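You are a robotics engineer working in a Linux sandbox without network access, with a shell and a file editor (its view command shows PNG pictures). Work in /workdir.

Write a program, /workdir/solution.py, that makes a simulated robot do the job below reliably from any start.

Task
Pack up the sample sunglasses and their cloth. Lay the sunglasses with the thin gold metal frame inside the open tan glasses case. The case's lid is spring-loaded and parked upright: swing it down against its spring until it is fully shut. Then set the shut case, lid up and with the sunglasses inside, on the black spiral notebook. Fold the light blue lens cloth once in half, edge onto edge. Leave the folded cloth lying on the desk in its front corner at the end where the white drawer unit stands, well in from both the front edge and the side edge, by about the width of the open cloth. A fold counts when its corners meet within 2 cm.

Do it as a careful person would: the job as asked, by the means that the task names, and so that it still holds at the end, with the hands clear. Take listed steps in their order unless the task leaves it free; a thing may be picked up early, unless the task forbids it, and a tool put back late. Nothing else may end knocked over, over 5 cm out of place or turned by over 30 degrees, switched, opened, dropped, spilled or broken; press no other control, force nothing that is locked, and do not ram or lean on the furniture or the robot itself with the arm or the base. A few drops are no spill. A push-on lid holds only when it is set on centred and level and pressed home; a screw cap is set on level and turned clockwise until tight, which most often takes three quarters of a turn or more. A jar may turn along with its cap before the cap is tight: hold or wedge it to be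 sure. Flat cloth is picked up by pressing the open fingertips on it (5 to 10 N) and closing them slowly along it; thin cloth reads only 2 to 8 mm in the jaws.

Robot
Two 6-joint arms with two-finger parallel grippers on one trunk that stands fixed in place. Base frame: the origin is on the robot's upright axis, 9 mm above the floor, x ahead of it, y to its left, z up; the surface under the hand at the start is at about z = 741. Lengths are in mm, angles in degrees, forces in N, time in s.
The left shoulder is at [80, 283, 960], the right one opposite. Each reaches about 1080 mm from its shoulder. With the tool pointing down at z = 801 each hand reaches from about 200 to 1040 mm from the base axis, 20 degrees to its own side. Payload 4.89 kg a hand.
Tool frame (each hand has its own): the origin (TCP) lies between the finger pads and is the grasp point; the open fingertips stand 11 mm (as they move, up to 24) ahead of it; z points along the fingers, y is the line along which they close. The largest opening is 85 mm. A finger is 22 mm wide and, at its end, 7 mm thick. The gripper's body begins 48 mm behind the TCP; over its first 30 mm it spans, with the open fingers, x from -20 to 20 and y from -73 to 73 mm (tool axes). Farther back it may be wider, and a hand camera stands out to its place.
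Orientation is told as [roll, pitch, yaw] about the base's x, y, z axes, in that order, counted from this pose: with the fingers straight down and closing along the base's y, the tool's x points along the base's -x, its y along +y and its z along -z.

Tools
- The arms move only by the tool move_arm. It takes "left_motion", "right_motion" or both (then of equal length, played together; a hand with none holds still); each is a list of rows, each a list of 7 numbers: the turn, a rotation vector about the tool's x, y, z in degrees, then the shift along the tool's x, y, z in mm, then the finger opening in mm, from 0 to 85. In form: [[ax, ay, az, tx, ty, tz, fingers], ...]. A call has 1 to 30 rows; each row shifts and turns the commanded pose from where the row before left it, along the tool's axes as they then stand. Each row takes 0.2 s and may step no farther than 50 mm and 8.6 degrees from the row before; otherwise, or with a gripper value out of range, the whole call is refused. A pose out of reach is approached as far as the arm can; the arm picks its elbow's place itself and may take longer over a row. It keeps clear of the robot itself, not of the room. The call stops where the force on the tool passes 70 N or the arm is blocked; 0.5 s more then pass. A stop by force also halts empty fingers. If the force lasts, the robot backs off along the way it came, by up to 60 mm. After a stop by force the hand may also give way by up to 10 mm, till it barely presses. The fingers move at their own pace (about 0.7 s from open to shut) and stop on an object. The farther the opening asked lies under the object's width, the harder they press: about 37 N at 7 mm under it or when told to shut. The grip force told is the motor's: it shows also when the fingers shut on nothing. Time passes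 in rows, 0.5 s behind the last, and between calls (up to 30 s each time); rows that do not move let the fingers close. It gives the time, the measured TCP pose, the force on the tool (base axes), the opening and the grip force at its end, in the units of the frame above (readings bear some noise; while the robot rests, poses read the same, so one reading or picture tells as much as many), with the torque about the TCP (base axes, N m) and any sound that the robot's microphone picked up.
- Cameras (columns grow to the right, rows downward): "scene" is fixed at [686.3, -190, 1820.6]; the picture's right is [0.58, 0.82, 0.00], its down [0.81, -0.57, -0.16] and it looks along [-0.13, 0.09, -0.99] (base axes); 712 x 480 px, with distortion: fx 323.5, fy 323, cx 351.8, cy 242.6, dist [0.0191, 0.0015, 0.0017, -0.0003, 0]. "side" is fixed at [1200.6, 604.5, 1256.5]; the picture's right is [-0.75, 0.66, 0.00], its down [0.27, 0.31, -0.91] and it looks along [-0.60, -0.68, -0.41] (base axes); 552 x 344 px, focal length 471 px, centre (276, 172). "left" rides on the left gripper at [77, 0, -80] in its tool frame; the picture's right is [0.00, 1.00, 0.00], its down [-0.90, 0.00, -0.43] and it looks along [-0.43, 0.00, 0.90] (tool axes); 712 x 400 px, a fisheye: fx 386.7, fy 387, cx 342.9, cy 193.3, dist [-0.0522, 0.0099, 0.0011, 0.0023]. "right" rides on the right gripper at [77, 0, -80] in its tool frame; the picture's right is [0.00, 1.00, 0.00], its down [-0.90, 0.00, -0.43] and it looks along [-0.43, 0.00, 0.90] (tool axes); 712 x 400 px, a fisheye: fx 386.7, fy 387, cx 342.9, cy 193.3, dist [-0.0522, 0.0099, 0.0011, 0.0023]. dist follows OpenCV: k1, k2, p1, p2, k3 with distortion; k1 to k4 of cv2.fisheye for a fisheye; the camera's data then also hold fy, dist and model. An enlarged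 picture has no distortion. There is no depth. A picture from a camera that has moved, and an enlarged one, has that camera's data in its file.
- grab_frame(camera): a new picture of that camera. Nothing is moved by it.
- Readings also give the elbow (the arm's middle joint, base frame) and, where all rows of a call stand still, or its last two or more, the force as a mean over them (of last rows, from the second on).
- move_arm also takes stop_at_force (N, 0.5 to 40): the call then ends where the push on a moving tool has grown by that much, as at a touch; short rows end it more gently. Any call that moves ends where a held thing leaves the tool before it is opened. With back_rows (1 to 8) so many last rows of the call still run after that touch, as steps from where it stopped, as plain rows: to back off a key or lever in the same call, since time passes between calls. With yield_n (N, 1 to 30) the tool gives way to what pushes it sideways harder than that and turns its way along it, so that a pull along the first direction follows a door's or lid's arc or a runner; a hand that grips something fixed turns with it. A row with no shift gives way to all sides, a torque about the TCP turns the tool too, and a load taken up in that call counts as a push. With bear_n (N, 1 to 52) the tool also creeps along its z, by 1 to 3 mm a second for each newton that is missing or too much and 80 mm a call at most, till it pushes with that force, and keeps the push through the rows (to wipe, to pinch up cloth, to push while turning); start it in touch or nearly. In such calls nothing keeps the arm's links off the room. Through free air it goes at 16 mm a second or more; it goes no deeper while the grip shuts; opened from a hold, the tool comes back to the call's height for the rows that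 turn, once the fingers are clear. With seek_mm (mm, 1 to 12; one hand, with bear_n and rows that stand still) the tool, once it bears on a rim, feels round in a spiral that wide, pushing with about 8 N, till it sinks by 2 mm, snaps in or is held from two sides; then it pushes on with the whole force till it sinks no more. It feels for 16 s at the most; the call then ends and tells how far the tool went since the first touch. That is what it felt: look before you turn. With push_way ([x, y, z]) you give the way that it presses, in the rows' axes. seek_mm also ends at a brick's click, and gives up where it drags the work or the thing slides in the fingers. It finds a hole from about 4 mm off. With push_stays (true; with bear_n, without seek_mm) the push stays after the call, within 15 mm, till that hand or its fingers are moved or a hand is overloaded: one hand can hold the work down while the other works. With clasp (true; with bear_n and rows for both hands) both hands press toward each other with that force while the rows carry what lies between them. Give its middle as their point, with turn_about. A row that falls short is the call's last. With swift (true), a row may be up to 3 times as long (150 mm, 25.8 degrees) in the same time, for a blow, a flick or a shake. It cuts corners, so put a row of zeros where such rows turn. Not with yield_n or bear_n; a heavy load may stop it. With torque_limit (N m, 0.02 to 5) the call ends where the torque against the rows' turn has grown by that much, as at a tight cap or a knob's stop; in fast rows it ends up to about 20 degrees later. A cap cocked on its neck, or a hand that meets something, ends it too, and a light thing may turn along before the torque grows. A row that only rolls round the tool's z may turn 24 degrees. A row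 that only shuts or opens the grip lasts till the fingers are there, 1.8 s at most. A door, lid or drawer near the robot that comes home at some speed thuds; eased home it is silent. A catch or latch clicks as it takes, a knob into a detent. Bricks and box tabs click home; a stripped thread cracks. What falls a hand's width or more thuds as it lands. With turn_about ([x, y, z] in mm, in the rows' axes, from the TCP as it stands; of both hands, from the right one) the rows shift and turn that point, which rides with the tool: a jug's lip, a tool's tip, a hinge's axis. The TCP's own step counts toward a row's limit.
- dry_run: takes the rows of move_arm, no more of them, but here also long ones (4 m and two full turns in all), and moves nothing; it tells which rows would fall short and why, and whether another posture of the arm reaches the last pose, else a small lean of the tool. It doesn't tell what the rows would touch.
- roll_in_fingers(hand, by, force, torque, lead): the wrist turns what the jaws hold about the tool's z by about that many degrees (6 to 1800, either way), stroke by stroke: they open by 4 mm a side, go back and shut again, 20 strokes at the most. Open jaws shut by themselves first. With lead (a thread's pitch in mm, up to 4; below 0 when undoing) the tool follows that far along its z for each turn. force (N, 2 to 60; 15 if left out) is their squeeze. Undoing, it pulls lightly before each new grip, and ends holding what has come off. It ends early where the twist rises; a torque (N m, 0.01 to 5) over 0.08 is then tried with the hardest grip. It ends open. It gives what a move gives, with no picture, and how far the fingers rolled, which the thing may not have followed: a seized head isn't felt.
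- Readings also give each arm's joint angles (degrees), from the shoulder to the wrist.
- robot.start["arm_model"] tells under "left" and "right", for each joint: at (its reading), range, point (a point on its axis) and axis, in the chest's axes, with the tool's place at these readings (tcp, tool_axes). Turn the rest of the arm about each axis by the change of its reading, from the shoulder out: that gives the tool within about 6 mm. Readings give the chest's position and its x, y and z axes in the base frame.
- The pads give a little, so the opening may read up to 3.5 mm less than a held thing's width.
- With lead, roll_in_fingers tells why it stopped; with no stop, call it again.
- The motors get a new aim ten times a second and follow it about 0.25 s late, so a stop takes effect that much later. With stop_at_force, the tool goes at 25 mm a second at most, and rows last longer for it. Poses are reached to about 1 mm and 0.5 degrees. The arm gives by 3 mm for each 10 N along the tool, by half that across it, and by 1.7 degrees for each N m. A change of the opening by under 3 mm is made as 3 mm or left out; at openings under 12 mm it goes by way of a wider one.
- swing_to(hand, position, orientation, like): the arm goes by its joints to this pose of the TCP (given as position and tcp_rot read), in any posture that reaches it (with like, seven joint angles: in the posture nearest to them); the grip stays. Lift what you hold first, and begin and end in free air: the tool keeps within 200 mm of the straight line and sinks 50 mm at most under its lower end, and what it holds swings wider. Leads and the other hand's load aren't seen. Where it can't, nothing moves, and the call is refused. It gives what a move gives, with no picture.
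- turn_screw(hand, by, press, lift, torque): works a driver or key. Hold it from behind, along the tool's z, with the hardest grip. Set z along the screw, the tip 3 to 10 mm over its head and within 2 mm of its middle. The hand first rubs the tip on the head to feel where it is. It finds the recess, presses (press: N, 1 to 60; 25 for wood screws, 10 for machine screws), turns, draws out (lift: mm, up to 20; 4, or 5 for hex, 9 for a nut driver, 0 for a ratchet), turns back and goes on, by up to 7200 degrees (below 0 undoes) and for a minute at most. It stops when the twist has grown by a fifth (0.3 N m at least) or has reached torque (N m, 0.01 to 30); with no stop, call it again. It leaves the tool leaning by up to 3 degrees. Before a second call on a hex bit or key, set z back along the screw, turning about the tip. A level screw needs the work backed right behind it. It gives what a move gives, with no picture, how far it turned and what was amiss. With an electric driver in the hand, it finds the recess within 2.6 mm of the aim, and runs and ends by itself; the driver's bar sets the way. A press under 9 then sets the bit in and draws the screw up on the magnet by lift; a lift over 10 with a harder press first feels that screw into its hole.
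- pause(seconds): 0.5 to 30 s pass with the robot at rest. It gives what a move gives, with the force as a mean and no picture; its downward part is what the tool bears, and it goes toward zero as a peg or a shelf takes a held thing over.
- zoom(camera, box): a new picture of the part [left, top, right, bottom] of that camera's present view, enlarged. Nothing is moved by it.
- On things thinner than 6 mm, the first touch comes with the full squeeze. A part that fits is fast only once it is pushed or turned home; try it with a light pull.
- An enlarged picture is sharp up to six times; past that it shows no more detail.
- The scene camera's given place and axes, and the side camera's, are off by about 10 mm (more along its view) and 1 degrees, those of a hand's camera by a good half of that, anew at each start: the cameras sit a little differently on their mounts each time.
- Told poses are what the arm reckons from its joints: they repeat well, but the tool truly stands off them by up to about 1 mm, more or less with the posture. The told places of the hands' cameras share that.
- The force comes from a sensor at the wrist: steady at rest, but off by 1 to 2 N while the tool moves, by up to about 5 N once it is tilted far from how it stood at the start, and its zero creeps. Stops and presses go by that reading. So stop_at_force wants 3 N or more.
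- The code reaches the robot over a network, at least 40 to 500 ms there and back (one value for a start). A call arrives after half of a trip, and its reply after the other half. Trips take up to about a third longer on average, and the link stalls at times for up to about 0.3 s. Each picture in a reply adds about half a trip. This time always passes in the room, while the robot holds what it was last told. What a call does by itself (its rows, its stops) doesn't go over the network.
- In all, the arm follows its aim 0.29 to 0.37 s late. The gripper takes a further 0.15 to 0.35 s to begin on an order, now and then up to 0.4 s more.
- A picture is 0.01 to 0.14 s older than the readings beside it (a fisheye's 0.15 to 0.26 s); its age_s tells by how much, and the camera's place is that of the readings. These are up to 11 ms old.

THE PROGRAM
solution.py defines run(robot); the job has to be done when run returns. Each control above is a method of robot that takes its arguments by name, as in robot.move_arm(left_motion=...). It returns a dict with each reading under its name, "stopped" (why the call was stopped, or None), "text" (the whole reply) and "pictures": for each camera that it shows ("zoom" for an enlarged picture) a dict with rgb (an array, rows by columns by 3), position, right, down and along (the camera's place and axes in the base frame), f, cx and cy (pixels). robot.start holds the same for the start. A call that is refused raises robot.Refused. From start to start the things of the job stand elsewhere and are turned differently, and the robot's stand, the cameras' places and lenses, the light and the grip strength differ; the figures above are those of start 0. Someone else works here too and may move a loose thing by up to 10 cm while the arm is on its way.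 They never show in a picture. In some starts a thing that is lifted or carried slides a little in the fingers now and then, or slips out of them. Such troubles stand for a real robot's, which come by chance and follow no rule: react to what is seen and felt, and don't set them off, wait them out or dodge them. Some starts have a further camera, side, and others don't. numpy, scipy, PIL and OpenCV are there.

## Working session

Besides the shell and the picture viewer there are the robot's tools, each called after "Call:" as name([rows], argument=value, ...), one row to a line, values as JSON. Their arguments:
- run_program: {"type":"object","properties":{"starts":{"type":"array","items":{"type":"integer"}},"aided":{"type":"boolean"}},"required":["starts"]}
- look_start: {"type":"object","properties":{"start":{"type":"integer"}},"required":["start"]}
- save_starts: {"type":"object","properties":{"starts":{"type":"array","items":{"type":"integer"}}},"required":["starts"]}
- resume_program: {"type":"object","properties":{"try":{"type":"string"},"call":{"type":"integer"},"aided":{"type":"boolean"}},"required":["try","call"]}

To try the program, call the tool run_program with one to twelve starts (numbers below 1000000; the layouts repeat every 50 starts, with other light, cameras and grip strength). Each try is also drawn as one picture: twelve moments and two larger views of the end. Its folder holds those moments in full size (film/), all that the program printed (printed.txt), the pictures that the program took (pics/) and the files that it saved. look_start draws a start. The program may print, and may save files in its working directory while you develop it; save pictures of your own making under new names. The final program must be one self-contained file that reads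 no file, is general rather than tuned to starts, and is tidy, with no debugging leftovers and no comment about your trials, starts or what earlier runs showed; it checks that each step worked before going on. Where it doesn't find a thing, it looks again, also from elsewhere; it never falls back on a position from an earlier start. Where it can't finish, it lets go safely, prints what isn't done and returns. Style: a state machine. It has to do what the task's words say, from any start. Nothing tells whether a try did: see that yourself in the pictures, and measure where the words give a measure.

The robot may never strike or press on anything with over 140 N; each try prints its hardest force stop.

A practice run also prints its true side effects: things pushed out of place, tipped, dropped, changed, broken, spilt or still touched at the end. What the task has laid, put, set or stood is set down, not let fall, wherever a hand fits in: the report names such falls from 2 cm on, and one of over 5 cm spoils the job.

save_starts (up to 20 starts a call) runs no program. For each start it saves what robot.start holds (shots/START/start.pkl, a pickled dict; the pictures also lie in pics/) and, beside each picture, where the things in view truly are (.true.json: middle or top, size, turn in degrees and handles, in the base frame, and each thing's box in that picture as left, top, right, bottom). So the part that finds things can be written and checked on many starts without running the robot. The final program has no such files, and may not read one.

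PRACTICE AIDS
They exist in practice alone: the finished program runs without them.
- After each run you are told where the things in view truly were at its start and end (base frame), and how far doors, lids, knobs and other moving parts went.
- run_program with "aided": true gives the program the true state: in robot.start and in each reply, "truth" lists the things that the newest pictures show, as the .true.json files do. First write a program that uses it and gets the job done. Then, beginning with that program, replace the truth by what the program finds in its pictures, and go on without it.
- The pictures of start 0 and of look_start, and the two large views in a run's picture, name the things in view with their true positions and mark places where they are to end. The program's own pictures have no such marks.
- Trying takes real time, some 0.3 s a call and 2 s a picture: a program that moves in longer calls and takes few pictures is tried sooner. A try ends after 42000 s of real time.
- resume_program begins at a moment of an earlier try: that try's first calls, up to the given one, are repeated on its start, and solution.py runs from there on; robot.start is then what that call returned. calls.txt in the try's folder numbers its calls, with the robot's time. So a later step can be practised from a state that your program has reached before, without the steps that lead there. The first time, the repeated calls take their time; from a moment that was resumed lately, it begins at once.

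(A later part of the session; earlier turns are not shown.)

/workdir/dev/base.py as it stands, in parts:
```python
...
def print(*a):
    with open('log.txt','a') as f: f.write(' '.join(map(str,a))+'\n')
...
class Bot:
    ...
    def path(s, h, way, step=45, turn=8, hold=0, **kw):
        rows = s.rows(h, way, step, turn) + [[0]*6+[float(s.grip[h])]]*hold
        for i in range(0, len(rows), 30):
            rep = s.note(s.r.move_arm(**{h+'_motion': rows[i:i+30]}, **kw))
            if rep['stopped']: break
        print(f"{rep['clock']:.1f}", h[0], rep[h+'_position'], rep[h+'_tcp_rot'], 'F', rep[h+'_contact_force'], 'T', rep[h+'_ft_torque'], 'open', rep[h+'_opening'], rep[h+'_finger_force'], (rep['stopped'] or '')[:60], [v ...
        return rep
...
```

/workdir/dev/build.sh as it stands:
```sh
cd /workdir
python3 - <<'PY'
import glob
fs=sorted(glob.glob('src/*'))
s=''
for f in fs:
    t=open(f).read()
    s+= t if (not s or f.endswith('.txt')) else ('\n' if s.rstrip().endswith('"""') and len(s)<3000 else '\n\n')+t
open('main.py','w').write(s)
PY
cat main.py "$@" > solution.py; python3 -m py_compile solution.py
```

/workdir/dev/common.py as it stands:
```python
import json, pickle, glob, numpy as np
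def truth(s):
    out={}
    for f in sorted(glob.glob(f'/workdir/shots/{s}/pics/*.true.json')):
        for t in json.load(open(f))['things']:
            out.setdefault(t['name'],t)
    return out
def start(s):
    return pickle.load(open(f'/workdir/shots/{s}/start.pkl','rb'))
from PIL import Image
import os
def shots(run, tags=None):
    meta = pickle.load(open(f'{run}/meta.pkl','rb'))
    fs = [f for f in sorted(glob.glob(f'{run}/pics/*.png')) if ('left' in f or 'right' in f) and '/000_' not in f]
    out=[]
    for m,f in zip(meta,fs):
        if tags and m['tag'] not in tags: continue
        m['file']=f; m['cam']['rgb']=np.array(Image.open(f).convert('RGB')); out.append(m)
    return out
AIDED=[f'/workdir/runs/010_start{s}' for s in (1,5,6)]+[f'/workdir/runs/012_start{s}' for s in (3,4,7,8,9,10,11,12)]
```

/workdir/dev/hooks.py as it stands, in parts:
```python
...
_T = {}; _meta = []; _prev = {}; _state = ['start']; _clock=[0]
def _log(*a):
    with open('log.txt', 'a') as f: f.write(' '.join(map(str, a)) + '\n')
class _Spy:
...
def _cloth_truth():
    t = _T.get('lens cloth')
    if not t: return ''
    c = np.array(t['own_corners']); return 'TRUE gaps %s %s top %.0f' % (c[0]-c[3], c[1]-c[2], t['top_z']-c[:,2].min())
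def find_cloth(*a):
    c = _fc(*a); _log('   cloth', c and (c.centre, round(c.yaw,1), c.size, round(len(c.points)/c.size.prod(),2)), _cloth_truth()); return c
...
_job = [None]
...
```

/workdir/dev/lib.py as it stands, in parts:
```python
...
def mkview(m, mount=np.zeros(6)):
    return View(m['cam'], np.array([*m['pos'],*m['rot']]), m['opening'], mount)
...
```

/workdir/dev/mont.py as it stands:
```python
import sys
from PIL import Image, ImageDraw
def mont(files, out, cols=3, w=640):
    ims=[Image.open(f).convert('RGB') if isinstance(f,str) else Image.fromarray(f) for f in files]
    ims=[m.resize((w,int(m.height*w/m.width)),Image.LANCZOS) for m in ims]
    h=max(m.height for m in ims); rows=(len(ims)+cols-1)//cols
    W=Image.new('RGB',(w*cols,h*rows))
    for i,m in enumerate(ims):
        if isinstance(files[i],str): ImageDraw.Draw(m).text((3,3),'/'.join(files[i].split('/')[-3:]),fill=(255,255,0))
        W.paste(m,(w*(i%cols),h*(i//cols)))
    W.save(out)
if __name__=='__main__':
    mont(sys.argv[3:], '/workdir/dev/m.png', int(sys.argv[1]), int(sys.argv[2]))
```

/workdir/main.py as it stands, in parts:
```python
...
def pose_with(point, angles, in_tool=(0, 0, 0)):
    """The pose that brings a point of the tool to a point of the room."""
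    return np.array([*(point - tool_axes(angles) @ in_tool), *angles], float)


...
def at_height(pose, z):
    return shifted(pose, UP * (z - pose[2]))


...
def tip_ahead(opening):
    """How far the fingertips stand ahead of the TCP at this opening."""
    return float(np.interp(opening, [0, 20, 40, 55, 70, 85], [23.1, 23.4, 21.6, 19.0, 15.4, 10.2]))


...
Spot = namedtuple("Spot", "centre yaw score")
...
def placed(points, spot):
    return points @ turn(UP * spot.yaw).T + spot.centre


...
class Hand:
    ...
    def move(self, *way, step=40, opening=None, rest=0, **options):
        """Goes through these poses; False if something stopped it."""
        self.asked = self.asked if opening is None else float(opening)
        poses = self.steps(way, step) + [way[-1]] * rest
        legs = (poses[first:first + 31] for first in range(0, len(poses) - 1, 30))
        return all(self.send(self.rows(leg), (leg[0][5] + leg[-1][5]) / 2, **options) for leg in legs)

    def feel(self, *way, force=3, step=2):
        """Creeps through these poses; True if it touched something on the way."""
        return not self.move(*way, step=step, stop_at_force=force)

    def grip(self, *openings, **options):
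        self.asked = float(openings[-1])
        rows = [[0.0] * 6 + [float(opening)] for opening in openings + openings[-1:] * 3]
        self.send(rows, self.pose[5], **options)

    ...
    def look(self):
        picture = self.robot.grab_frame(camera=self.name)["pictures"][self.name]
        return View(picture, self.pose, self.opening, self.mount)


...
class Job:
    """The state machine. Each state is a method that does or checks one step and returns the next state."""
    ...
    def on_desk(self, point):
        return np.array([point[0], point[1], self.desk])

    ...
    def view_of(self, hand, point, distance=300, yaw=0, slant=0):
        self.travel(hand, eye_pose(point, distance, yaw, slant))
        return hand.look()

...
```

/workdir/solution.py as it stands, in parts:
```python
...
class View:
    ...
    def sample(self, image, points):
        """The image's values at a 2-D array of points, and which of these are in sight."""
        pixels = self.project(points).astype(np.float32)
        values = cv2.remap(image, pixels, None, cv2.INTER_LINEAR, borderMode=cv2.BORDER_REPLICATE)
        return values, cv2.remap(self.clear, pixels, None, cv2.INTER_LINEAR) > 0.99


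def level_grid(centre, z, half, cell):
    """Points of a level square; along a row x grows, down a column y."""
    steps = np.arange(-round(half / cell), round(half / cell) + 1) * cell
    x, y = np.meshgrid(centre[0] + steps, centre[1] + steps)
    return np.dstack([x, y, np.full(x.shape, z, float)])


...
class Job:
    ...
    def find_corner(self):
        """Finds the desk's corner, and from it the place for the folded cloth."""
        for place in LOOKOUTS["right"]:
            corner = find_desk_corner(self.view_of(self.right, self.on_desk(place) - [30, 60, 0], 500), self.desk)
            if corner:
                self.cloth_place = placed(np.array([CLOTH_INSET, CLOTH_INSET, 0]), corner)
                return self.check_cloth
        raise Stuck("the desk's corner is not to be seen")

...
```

```bash
cd /workdir && grep -v MOVED runs/017_start8/log.txt | cut -c1-220; cd dev; python3 - <<'E'
from lib import *
fs=sorted(glob.glob('/workdir/runs/017_start8/pics/*right.png'))
mont(fs[-6:],'m.png',3,600)
E
```

```text
   pic 0
TRUE gaps [ 0. -4.  0.] [-7.  3. 20.] top 20
  120.6 r [541.7, -179.5, 956.5] [0.0, 16.9, 0.0] F [-0.7, 0.6, 0.8] open 85.3 0.1  
   pic 1
   cloth (array([ 495.8, -172.1,  755. ]), 7.0, array([ 73.1, 146.9]), np.float64(0.95)) TRUE gaps [ 0. -4.  0.] [-7.  3. 20.] top 20
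  123.6 r [370.6, -194.5, 923.0] [0.1, -32.8, 7.0] F [2.2, -1.9, -0.2] open 85.3 0.0  
   pic 2
   cloth (array([ 507.3, -170.6,  755. ]), 7.5, array([ 93.6, 152. ]), np.float64(0.77)) TRUE gaps [ 0. -4.  0.] [-7.  3. 20.] top 20
  125.6 r [526.0, -218.7, 812.9] [-0.1, -0.3, 7.1] F [-0.2, 0.1, 0.0] open 15.1 0.1  
  130.2 r [526.5, -218.6, 780.8] [0.0, -0.2, 7.1] F [-0.3, 0.5, 2.0] open 15.1 0.1 {'stop_at_force': 3} stopped in row 20 (right hand): the force on the tool changed by as mu
  131.8 r [525.9, -218.7, 812.6] [0.1, 0.2, 7.1] F [0.3, 0.0, 0.2] open 15.1 0.0  
   pic 3
TRUE gaps [ 1. -4.  0.] [-4.  6. 16.] top 16
  133.1 r [520.5, -169.8, 812.8] [-0.1, 0.2, 6.6] F [0.1, 0.1, 0.2] open 15.1 0.0  
  137.7 r [520.5, -169.8, 780.8] [-0.2, -0.2, 7.1] F [0.1, 0.0, 1.7] open 15.1 0.2 {'stop_at_force': 3} stopped in row 20 (right hand): the force on the tool changed by as mu
  139.3 r [520.0, -168.6, 813.3] [0.0, 0.2, 7.1] F [-0.2, -0.1, 0.3] open 15.1 0.1  
   pic 4
TRUE gaps [ 1. -4.  0.] [-6.  6. 20.] top 20
  140.6 r [514.4, -119.2, 813.1] [-0.1, 0.2, 7.1] F [0.1, -0.1, 0.3] open 15.1 0.0  
  145.0 r [514.6, -119.6, 780.5] [-0.2, -0.2, 7.1] F [0.0, -0.2, 1.7] open 15.1 0.0 {'stop_at_force': 3} stopped in row 19 (right hand): the force on the tool changed by as mu
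  146.5 r [514.2, -119.2, 812.8] [0.3, -0.4, 7.1] F [0.0, 0.1, 0.1] open 15.1 0.2  
   pic 5
TRUE gaps [ 1. -3.  0.] [-6.  7. 20.] top 20
  148.3 r [514.0, -119.5, 904.9] [0.3, -0.4, 7.1] F [0.0, 0.2, 0.1] open 15.1 0.0  
  150.4 r [370.7, -194.7, 923.8] [-0.1, -32.8, 7.0] F [2.1, -2.0, -0.6] open 85.3 0.1  
   pic 6
   cloth (array([ 507.4, -170.5,  755. ]), 7.0, array([ 93.3, 150.2]), np.float64(0.77)) TRUE gaps [ 1. -3.  0.] [-6.  7. 20.] top 20
  153.2 r [495.7, -172.8, 789.9] [0.2, 0.1, 7.0] F [0.3, 0.1, 0.9] open 85.3 0.1  
  156.7 r [495.8, -172.0, 767.2] [0.1, 0.1, 7.0] F [0.4, -0.3, 1.6] open 85.3 0.0 {'stop_at_force': 3} stopped in row 15 (right hand): the force on the tool changed by as mu
  160.7 r [525.4, -231.6, 767.0] [0.2, 0.0, 7.0] F [-1.0, 1.2, 5.8] open 85.6 0.2 {'bear_n': 5} 
  162.3 r [524.9, -231.8, 805.1] [0.2, 0.1, 7.0] F [0.0, 0.1, 0.3] open 85.3 0.1  
  163.9 r [524.9, -231.8, 904.9] [0.2, 0.1, 7.0] F [-0.2, 0.3, 0.4] open 85.3 0.1  
  165.7 r [541.7, -179.3, 955.7] [-0.5, 16.9, -0.1] F [-0.6, 0.9, 0.2] open 85.3 0.2  
   pic 7
   cloth (array([ 524.9, -230.4,  755. ]), 6.6, array([ 72.7, 147.8]), np.float64(0.93)) TRUE gaps [ 0. -3.  0.] [-7.  7. 21.] top 21
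```

View /workdir/dev/m.png

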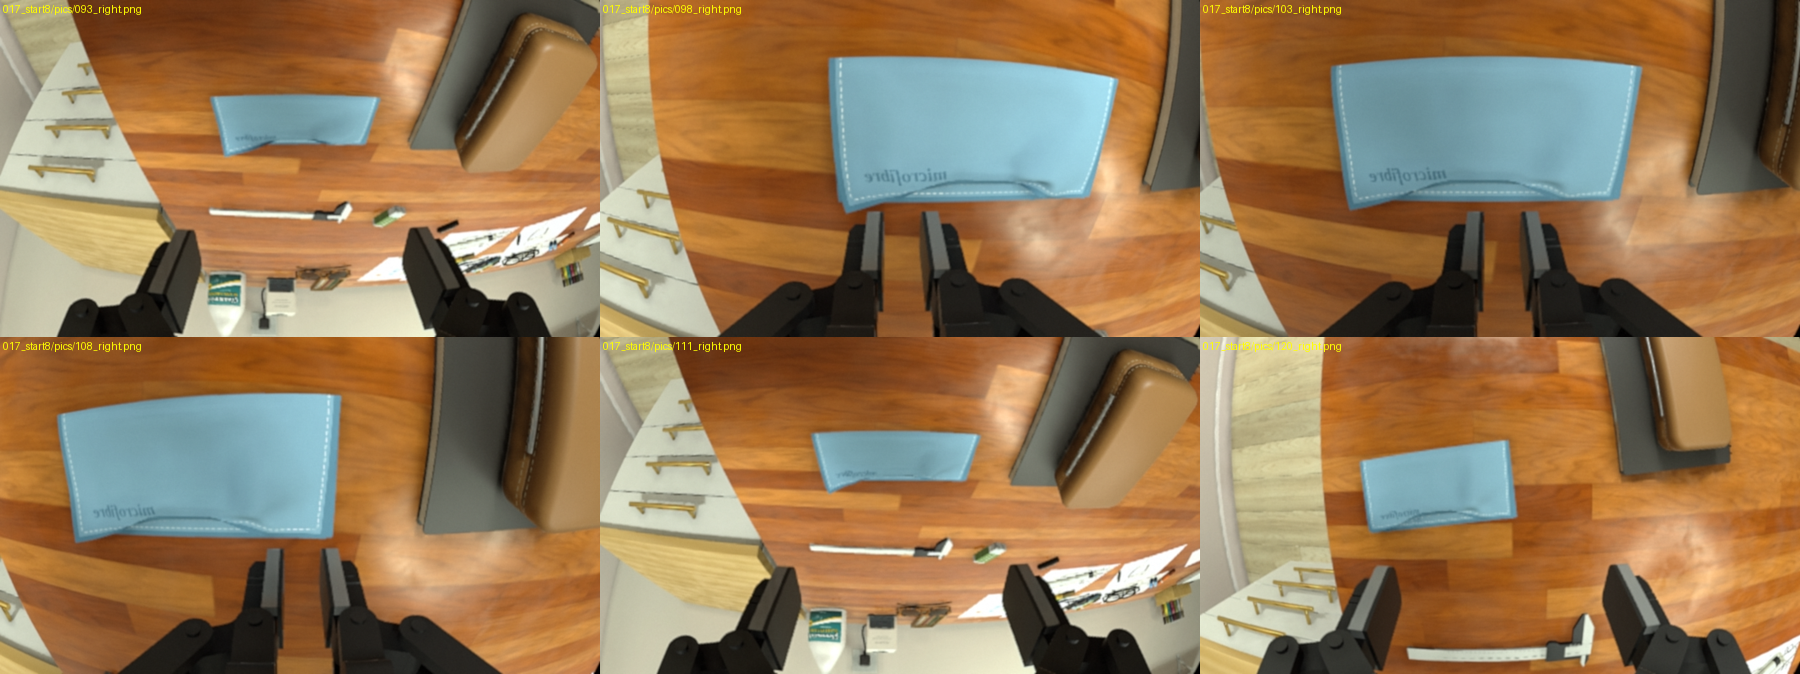

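```bash
cd /workdir && cat > dev/x1.py <<'E'
def run(robot):
    robot=_Spy(robot); job=Job(robot); _job[0]=job; h=job.right
    h.look()
    t=_T['lens cloth']; c=np.array(t['own_corners']); job.desk=c[:,2].min()-1
    def tr(): _log(_cloth_truth())
    tr()
    mid=job.on_desk(np.array(t['centre']))
    cloth=find_cloth(job.view_of(h,mid,300,0),mid,100)
    job.view_of(h,mid+[30,0,0],170,cloth.yaw+90,45)
    for gap in (3,1.5,0.3):
        pose=lambda x,z: pose_with(placed(np.array([x,0,z]),cloth),(0,0,cloth.yaw),(0,0,23.1))
        h.move(pose(0,35),opening=20)
        h.feel(pose(0,-10)); z=h.pose[2]+gap
        h.move(at_height(pose(0,0),z),at_height(pose(52,0),z),pose(52,35),step=4); h.look(); tr()
        cloth=find_cloth(job.view_of(h,mid,300,0),mid,100)
    pose=lambda x,z: pose_with(placed(np.array([x,0,z]),cloth),(0,0,cloth.yaw+90),(0,0,23.1))
    h.move(pose(16,35),opening=3); h.feel(pose(16,-10)); h.grip(3,3,14,20,26,32,38,44,bear_n=3); h.move(pose(16,35),step=8); h.look(); tr()
    job.view_of(h,mid+[30,0,0],170,cloth.yaw+90,45)
E
bash dev/build.sh dev/hooks.py dev/x1.py
```

```text
(no output)
```

Call:
resume_program(try="012_start8", call=69, aided=true)

```text
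start 8: the program ran to its end; ended at 191 s after 34 calls; force stops 0; side effects: none; picture: runs/018_start8/film.png
truly, at the start (base frame, mm): gold sunglasses middle [400.0, 497.0, 771.0], turned 150.0 degrees; tan case top [531.0, 216.0, 758.0], turned -122.0 degrees; tan case lid middle [583.0, 183.0, 814.0], turned to 100.0 degrees (shut 0.0, open 100.0); tan glasses case middle [531.0, 216.0, 766.0], turned -122.0 degrees; notebook middle [393.0, 7.0, 762.0], turned -83.0 degrees; lens cloth middle [503.0, -178.0, 756.0], its own corners [[421.0, -111.0, 756.0], [435.0, -260.0, 756.0], [584.0, -246.0, 756.0], [570.0, -96.0, 756.0]], 100% lying open; desk right corner top [503.0, -183.0, 755.0], turned -88.0 degrees; gold sunglasses inner arm middle [405.0, 480.0, 763.0], turned to -0.0 degrees (shut 0.0, open 86.0); gold sunglasses outer arm middle [382.0, 491.0, 758.0], turned to 1.2 degrees (shut 0.0, open 86.0); caliper slide middle [698.0, -109.0, 758.0], slid to 0.0 (shut 0.0, open 150.0); eraser middle [698.0, -3.0, 762.0], turned -18.0 degrees; caliper middle [697.0, -177.0, 758.0], turned -88.0 degrees; black felt pen cap middle [750.0, 147.0, 762.0], turned -119.0 degrees
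truly, at the end (base frame, mm): tan case top [393.0, 8.0, 771.0], turned -173.0 degrees; tan case lid middle [393.0, 8.0, 805.0], turned to -0.0 degrees (shut 0.0, open 100.0); tan glasses case middle [393.0, 8.0, 779.0], turned -173.0 degrees; notebook middle [393.0, 7.0, 762.0], turned -83.0 degrees; lens cloth middle [624.0, -167.0, 757.0], its own corners [[655.0, -93.0, 756.0], [659.0, -235.0, 775.0], [667.0, -239.0, 756.0], [653.0, -91.0, 756.0]], 52% lying open; desk right corner top [503.0, -183.0, 755.0], turned -88.0 degrees; caliper middle [697.0, -177.0, 758.0], turned -88.0 degrees; caliper slide middle [698.0, -109.0, 758.0], slid to 0.0 (shut 0.0, open 150.0); eraser middle [698.0, -3.0, 762.0], turned -18.0 degrees; black felt pen cap middle [750.0, 147.0, 762.0], turned -119.0 degrees
truly, parts that move: tan case lid turns from 0 (shut) to 100 (open) degrees: 100 at the start, -0 to 100 on the way, -0 at the end; gold sunglasses inner arm turns from 0 (shut) to 86 (open) degrees: -0 at the start, -0 to -0 on the way, -0 at the end; gold sunglasses outer arm turns from 0 (shut) to 86 (open) degrees: 1.2 at the start, 1.2 to 1.2 on the way, 1.2 at the end; caliper slide slides from 0 (shut) to 150 (open) mm: 0 at the start, 0 to 0 on the way, 0 at the end; tortoiseshell sunglasses outer arm turns from 0 (shut) to 86 (open) degrees: -0 at the start, -0 to -0 on the way, -0 at the end; tortoiseshell sunglasses inner arm turns from 0 (shut) to 86 (open) degrees: -0 at the start, -0 to -0 on the way, -0 at the end
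```

```bash
cd /workdir && grep  "TRUE\|bear" runs/018_start8/log.txt | cut -c1-220; cd dev; python3 - <<'E'
from lib import *
fs=sorted(glob.glob('/workdir/runs/018_start8/pics/*right.png'))
mont([fs[i] for i in (-9,-8,-6,-4,-2,-1)],'m.png',3,600)
E
```

```text
TRUE gaps [ 0. -4.  0.] [-7.  3. 20.] top 20
   cloth (array([ 495.8, -172. ,  755. ]), 7.0, array([ 73.1, 146.7]), np.float64(0.95)) TRUE gaps [ 0. -4.  0.] [-7.  3. 20.] top 20
TRUE gaps [ 1. -3.  0.] [-7.  4. 20.] top 20
   cloth (array([ 539.6, -164.9,  755. ]), 3.9, array([ 72.8, 146.4]), np.float64(0.95)) TRUE gaps [ 1. -3.  0.] [-7.  4. 20.] top 20
TRUE gaps [ 1. -3.  0.] [-8.  4. 20.] top 20
   cloth (array([ 585.7, -161.8,  755. ]), 4.2, array([ 73.4, 146.8]), np.float64(0.9)) TRUE gaps [ 1. -3.  0.] [-8.  4. 20.] top 20
TRUE gaps [ 3. -2.  0.] [-8.  4. 20.] top 20
   cloth (array([ 633.3, -164.7,  755. ]), 1.8, array([ 71.5, 133.7]), np.float64(0.9)) TRUE gaps [ 3. -2.  0.] [-8.  4. 20.] top 20
  185.2 r [649.6, -164.6, 777.8] [0.5, 0.2, 91.6] F [0.2, 0.2, 3.0] open 44.3 0.7 {'bear_n': 3} 
TRUE gaps [ 2. -2.  0.] [-8.  4. 19.] top 19
```

View /workdir/dev/m.png

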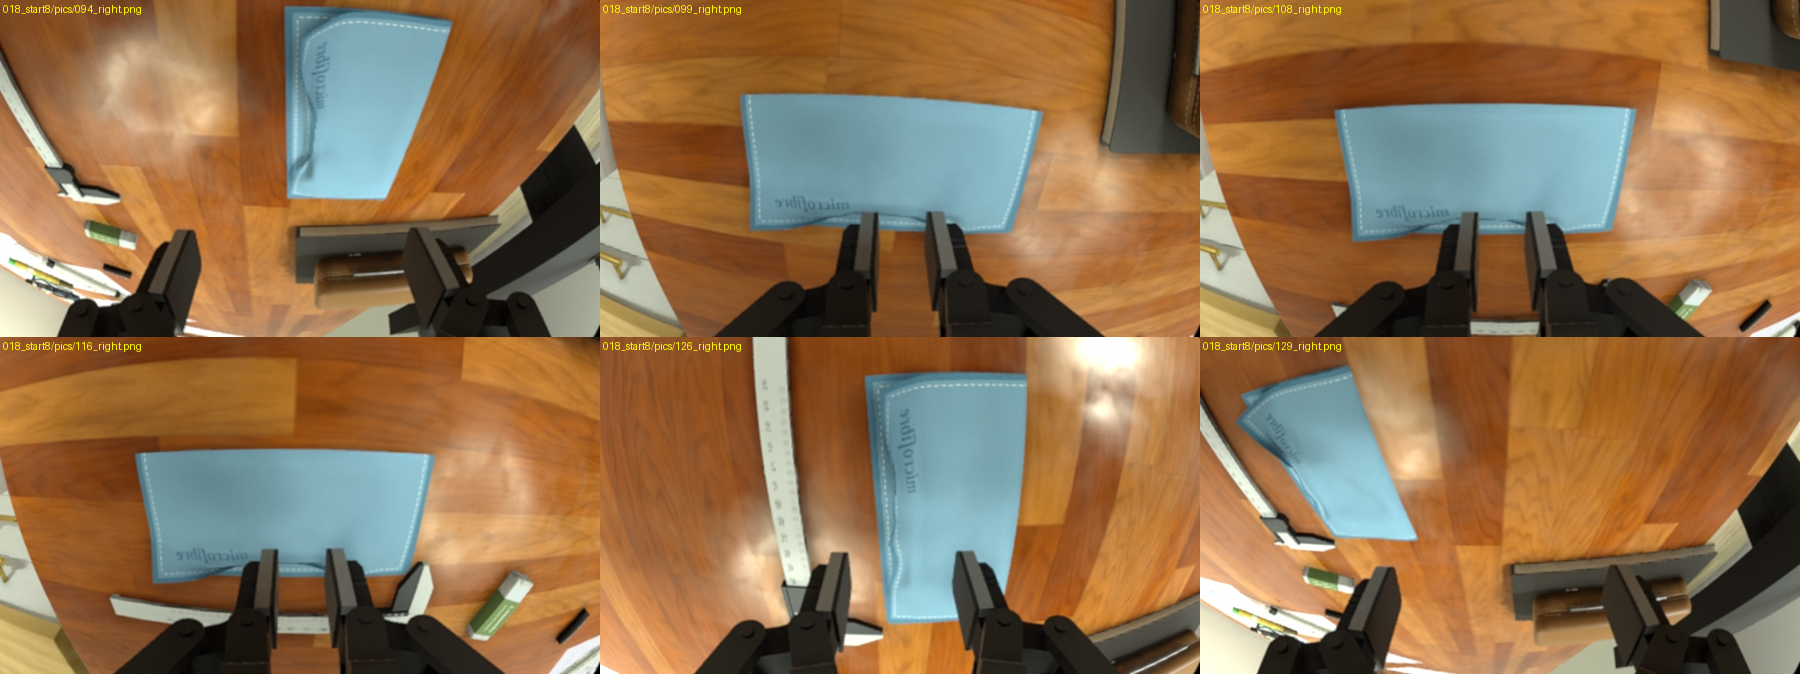

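```bash
cd /workdir && grep -h "bear_n': 7" runs/01[45]*/log.txt | cut -c1-130; grep -n -i "pinch" runs/012_start{3,4,7,8,9,10}/printed.txt runs/012_start{7,8}/log.txt 2>/dev/null| cut -c1-200 | head -20; grep -n -A32 "def .*cloth\|# cloth" runs/012_start8/solution.py | tail -45; cd dev; python3 - <<'E'
from lib import *
ims=[]
for r in sorted(glob.glob('/workdir/runs/012*'))+sorted(glob.glob('/workdir/runs/01[45]*')):
    m=shots(r)[-1]
    if m['tag'] not in('folded','check_cloth'): continue
    t=m['truth']['lens cloth']; v=mkview(m,m.get('mount',np.zeros(6))); c=np.array(t['centre'])
    p,_=v.sample(v.rgb,level_grid(c,c[2],95,.5)); g=p.mean(-1); med=np.median(g[150:230,150:230])
    im=np.clip((g-med)*4+150,0,255).astype(np.uint8); im=np.dstack([im]*3).copy()
    k=np.array(t['own_corners']); cv2.putText(im,r[-11:]+' %d %d'%((k[0]-k[3])[2],(k[1]-k[2])[2]),(5,20),0,.6,(255,255,0),2); ims.append(im)
mont(ims,'m.png',6,310)
E
```

```text
  197.3 r [425.1, -217.3, 773.8] [0.1, 0.1, 90.6] F [-0.1, -0.2, 6.0] open 1.5 6.3 {'bear_n': 7} 
  177.6 r [446.4, -123.0, 772.6] [-0.1, 0.1, 98.9] F [0.7, -1.3, 8.2] open 1.6 22.7 {'bear_n': 7} 
  208.3 r [422.7, -190.7, 780.8] [0.0, 0.1, 91.7] F [-0.2, -0.1, 7.1] open 1.5 40.8 {'bear_n': 7} 
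  193.7 r [393.2, -171.0, 781.2] [0.0, 0.1, 94.8] F [0.0, 1.2, 3.2] open 1.7 37.9 {'bear_n': 7} 
  163.8 r [388.7, -196.3, 777.1] [-0.2, -0.2, 96.0] F [-0.6, -0.3, 2.0] open 1.7 45.0 {'bear_n': 7} 
  167.4 r [433.3, -184.2, 780.0] [-0.1, 0.0, 95.5] F [0.1, -0.2, 6.6] open 1.6 22.3 {'bear_n': 7} 
156:    def cloth():
157-        co = np.array(b.T['lens cloth']['own_corners']); L = co.mean(0); L[2] = z0
158-        e = co[2]-co[1]; return L, np.degrees(np.arctan2(e[1], e[0])), co
159-    L, yaw, co = cloth()
160-    b.path(h, [view(L, yaw+90, 10, 340)], hold=1); pic(h, 'cloth')
161-    L, yaw, co = cloth(); d = dirv(yaw); R = rpy(0, 0, yaw+90)
162-    w, inn = 25, 18
163-    P = L - d*(75-inn+w/2)
164-    b.path(h, [(P+UP*70, R, w), (P+UP*32, R, w)], step=30)
165-    b.go(h, P+UP*10, R, step=2, stop_at_force=3)
166-    b.path(h, [(None, None, x) for x in [w, w, 21, 17, 13, 0]], hold=4, bear_n=7)
167-    tip = b.pose(h)[0].copy(); tip[2] = z0
168-    b.path(h, [(tip+UP*30, R, None), (tip+UP*30-d*40, R, None)], step=6); tip -= d*40; pic(h, 'pinched'); tell(b, 'lens cloth')
169-    S = 113
170-    def arc(a):
171-        Q = Rot.from_rotvec(dirv(yaw+90)*45*min(1, a/150), degrees=True).as_matrix() @ R
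172-        t = tip + d*S/2*(1-np.cos(np.radians(a))) + UP*(55*np.sin(np.radians(a))+12*a/180+1)
173-        return (t - Q[:, 2]*23.5, Q, None)
174-    b.path(h, [arc(a) for a in range(12, 133, 8)]); pic(h, 'mid'); tell(b, 'lens cloth')
175-    b.path(h, [arc(a) for a in range(140, 181, 8)])
176-    b.go(h, g=14, hold=2)
177-    p, Q = b.pose(h)
178-    b.go(h, p-Q[:,2]*40, step=8)
179-    b.path(h, [view(L, yaw+90, 10, 280)], hold=1); pic(h, 'folded'); tell(b, 'lens cloth')
```

View /workdir/dev/m.png

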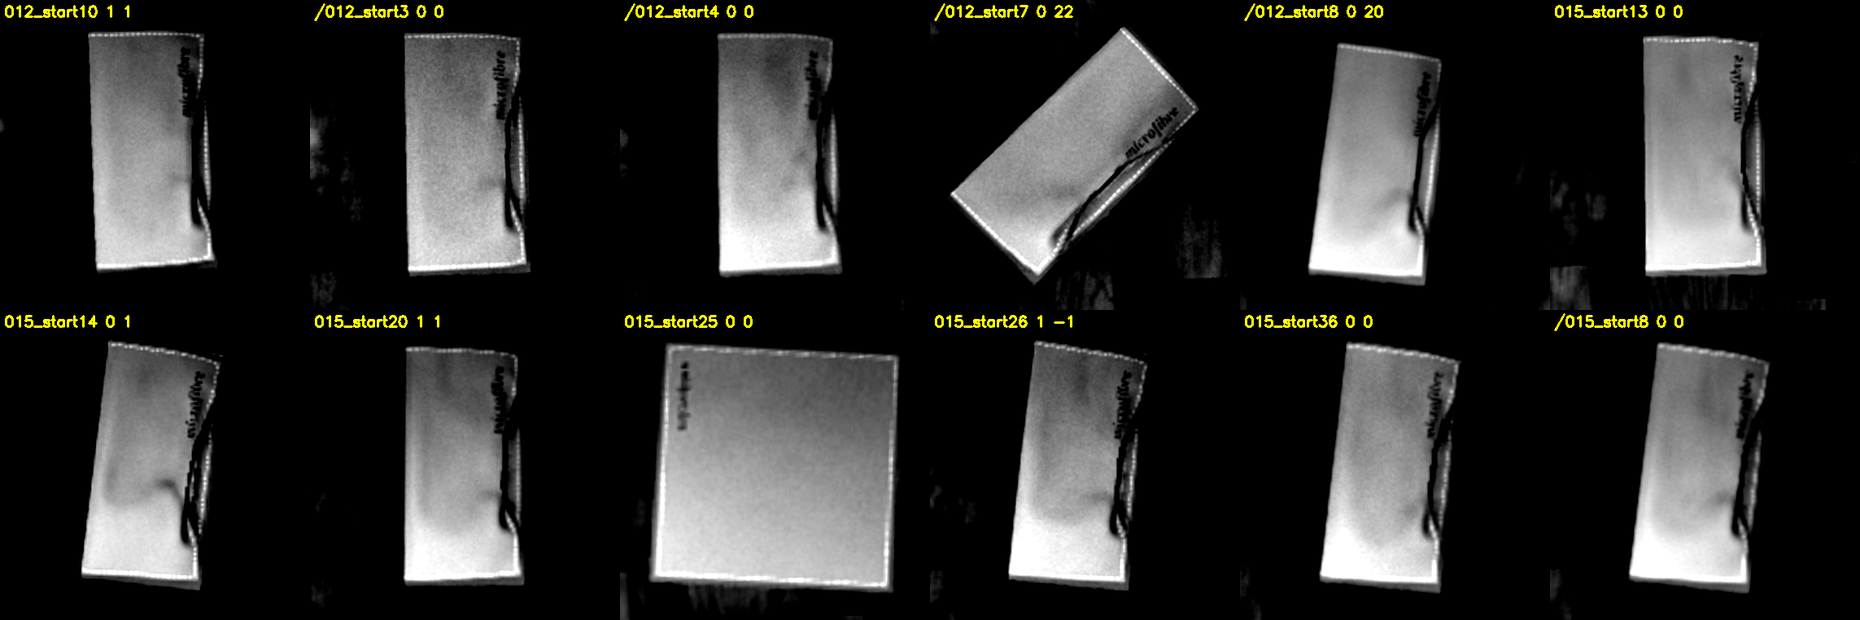

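```bash
cd /workdir && for r in 003 004 005 006 007 008 009; do echo "== $r $(grep -c cloth runs/${r}_start2/solution.py)"; grep -n "w, inn\|bear_n\|S = " runs/${r}_start2/solution.py | cut -c1-160; grep -i "cloth" runs/${r}_start2/printed.txt | tail -1 | cut -c1-330; done; python3 - <<'E'
import sys; sys.path.insert(0,'dev')
from common import *
print(truth(8)['lens cloth'])
E
cd dev; python3 - <<'E'
from lib import *
fs=[]
for r in ('007','008','009'):
    f=sorted(glob.glob(f'/workdir/runs/{r}_start2/pics/*right.png')); print(r,len(f)); fs+=f[-4:]
mont(fs,'m.png',4,480)
E
```

```text
== 003 1
== 004 0
== 005 0
== 006 0
== 007 2
80:    b.go(h, hold=3, bear_n=7); b.pic(h)
81:    b.path(h, [(None, None, x) for x in np.linspace(w, 0, 11)[1:]], hold=3, bear_n=7); b.pic(h); see()
84:    S = 130
== 008 2
72:    for k, w, inn in ((0, 24, 17), (2, 20, 11), (1, 30, 23)):
82:        b.path(h, [(None, None, x) for x in [w, w, *np.linspace(w, 0, 7)[1:]]], hold=2, bear_n=7); b.pic(h); see()
== 009 2
76:    w, inn = 25, 18
80:    b.path(h, [(None, None, x) for x in [w, w, 21, 17, 13, 0]], hold=4, bear_n=7); see()
82:    S = 134
{'name': 'lens cloth', 'centre': [503.0, -178.0, 756.0], 'corners': [[584.0, -246.0, 756.0], [570.0, -96.0, 756.0], [421.0, -111.0, 756.0], [435.0, -260.0, 756.0]], 'top_z': 756.0, 'own_corners': [[421.0, -111.0, 756.0], [435.0, -260.0, 756.0], [584.0, -246.0, 756.0], [570.0, -96.0, 756.0]], 'lies_open': 1.0, 'box': [-74, 71, 11, 197]}
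007 9
008 4
009 4
```

View /workdir/dev/m.png

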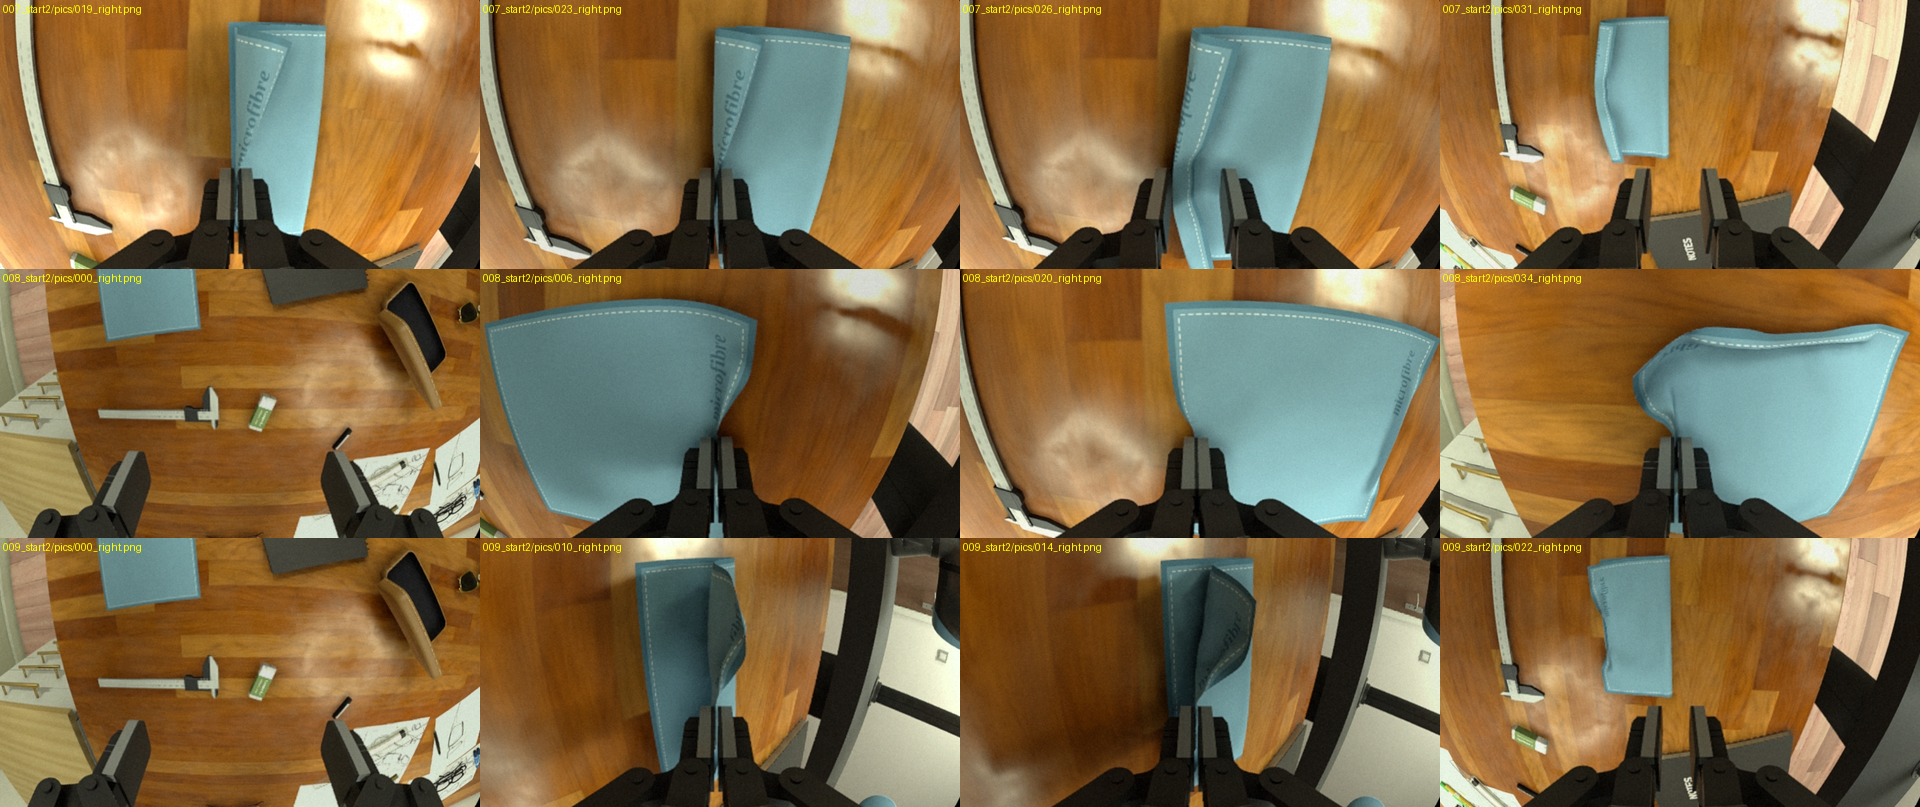

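```bash
cd /workdir && cat > dev/x1.py <<'E'
def run(robot):
    robot=_Spy(robot); job=Job(robot); _job[0]=job; h=job.right
    h.look()
    t=_T['lens cloth']; c=np.array(t['own_corners']); job.desk=c[:,2].min()-1
    def tr(): _log(_cloth_truth())
    tr()
    e=c[3]-c[2]; edge=Spot(job.on_desk((c[2]+c[3])/2),np.degrees(np.arctan2(e[1],e[0]))-90,0)
    pose=lambda y,z,o: pose_with(placed(np.array([0,y,z]),edge),(0,0,edge.yaw),(0,0,tip_ahead(o)))
    h.move(pose(-20,35,85),opening=85,rest=1); h.look()
    h.feel(pose(-20,-10,85)); z=h.pose[2]-pose(0,0,85)[2]; _log(z)
    h.move(pose(-20,30,85),step=10,rest=1); h.look(); tr()
    for y,o in ((-10,85),(0,85),(0,70),(0,55),(0,40),(0,25),(0,13)):
        h.move(pose(y,28,o),opening=o,rest=2); h.move(pose(y,z,o),pose(y,z,o),pose(y,z,o),pose(y,30,o),step=8,rest=1); h.look(); tr()
E
bash dev/build.sh dev/hooks.py dev/x1.py
```

```text
(no output)
```

Call:
resume_program(try="012_start8", call=69, aided=true)

```text
start 8: the program ran to its end; ended at 158 s after 27 calls; force stops 0; side effects: none; picture: runs/019_start8/film.png
truly, at the start (base frame, mm): gold sunglasses middle [400.0, 497.0, 771.0], turned 150.0 degrees; tan case top [531.0, 216.0, 758.0], turned -122.0 degrees; tan case lid middle [583.0, 183.0, 814.0], turned to 100.0 degrees (shut 0.0, open 100.0); tan glasses case middle [531.0, 216.0, 766.0], turned -122.0 degrees; notebook middle [393.0, 7.0, 762.0], turned -83.0 degrees; lens cloth middle [503.0, -178.0, 756.0], its own corners [[421.0, -111.0, 756.0], [435.0, -260.0, 756.0], [584.0, -246.0, 756.0], [570.0, -96.0, 756.0]], 100% lying open; desk right corner top [503.0, -183.0, 755.0], turned -88.0 degrees; gold sunglasses inner arm middle [405.0, 480.0, 763.0], turned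 to -0.0 degrees (shut 0.0, open 86.0); gold sunglasses outer arm middle [382.0, 491.0, 758.0], turned to 1.2 degrees (shut 0.0, open 86.0); caliper slide middle [698.0, -109.0, 758.0], slid to 0.0 (shut 0.0, open 150.0); eraser middle [698.0, -3.0, 762.0], turned -18.0 degrees; caliper middle [697.0, -177.0, 758.0], turned -88.0 degrees; black felt pen cap middle [750.0, 147.0, 762.0], turned -119.0 degrees
truly, at the end (base frame, mm): tan case top [393.0, 8.0, 771.0], turned -173.0 degrees; tan case lid middle [393.0, 8.0, 805.0], turned to -0.0 degrees (shut 0.0, open 100.0); tan glasses case middle [393.0, 8.0, 779.0], turned -173.0 degrees; notebook middle [393.0, 7.0, 762.0], turned -83.0 degrees; lens cloth middle [491.0, -180.0, 757.0], its own corners [[519.0, -105.0, 756.0], [535.0, -249.0, 762.0], [536.0, -250.0, 756.0], [518.0, -101.0, 756.0]], 52% lying open; desk right corner top [503.0, -183.0, 755.0], turned -88.0 degrees; caliper middle [697.0, -177.0, 758.0], turned -88.0 degrees; caliper slide middle [698.0, -109.0, 758.0], slid to 0.0 (shut 0.0, open 150.0); eraser middle [698.0, -3.0, 762.0], turned -18.0 degrees; black felt pen cap middle [750.0, 147.0, 762.0], turned -119.0 degrees
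truly, parts that move: tan case lid turns from 0 (shut) to 100 (open) degrees: 100 at the start, -0 to 100 on the way, -0 at the end; gold sunglasses inner arm turns from 0 (shut) to 86 (open) degrees: -0 at the start, -0 to -0 on the way, -0 at the end; gold sunglasses outer arm turns from 0 (shut) to 86 (open) degrees: 1.2 at the start, 1.2 to 1.2 on the way, 1.2 at the end; caliper slide slides from 0 (shut) to 150 (open) mm: 0 at the start, 0 to 0 on the way, 0 at the end
```

```bash
cd /workdir && grep  "TRUE\|bear" runs/019_start8/log.txt | cut -c1-220; cd dev; python3 - <<'E'
from lib import *
fs=sorted(glob.glob('/workdir/runs/019_start8/pics/*right.png'))
mont([np.array(Image.open(f).crop((130,0,580,290))) for f in fs[-9:]],'m.png',3,600)
E
```

```text
TRUE gaps [ 0. -4.  0.] [-7.  3. 20.] top 20
TRUE gaps [ 0. -3.  0.] [-1.  2.  8.] top 8
TRUE gaps [ 0. -3.  0.] [-1.  2.  8.] top 8
TRUE gaps [ 1. -3.  0.] [-1.  2.  8.] top 8
TRUE gaps [ 1. -3.  0.] [-1.  2.  8.] top 8
TRUE gaps [ 1. -3.  0.] [-1.  2.  7.] top 7
TRUE gaps [ 1. -3.  0.] [-1.  2.  7.] top 7
TRUE gaps [ 1. -4.  0.] [-1.  2.  7.] top 7
TRUE gaps [ 1. -4.  0.] [-1.  1.  6.] top 7
```

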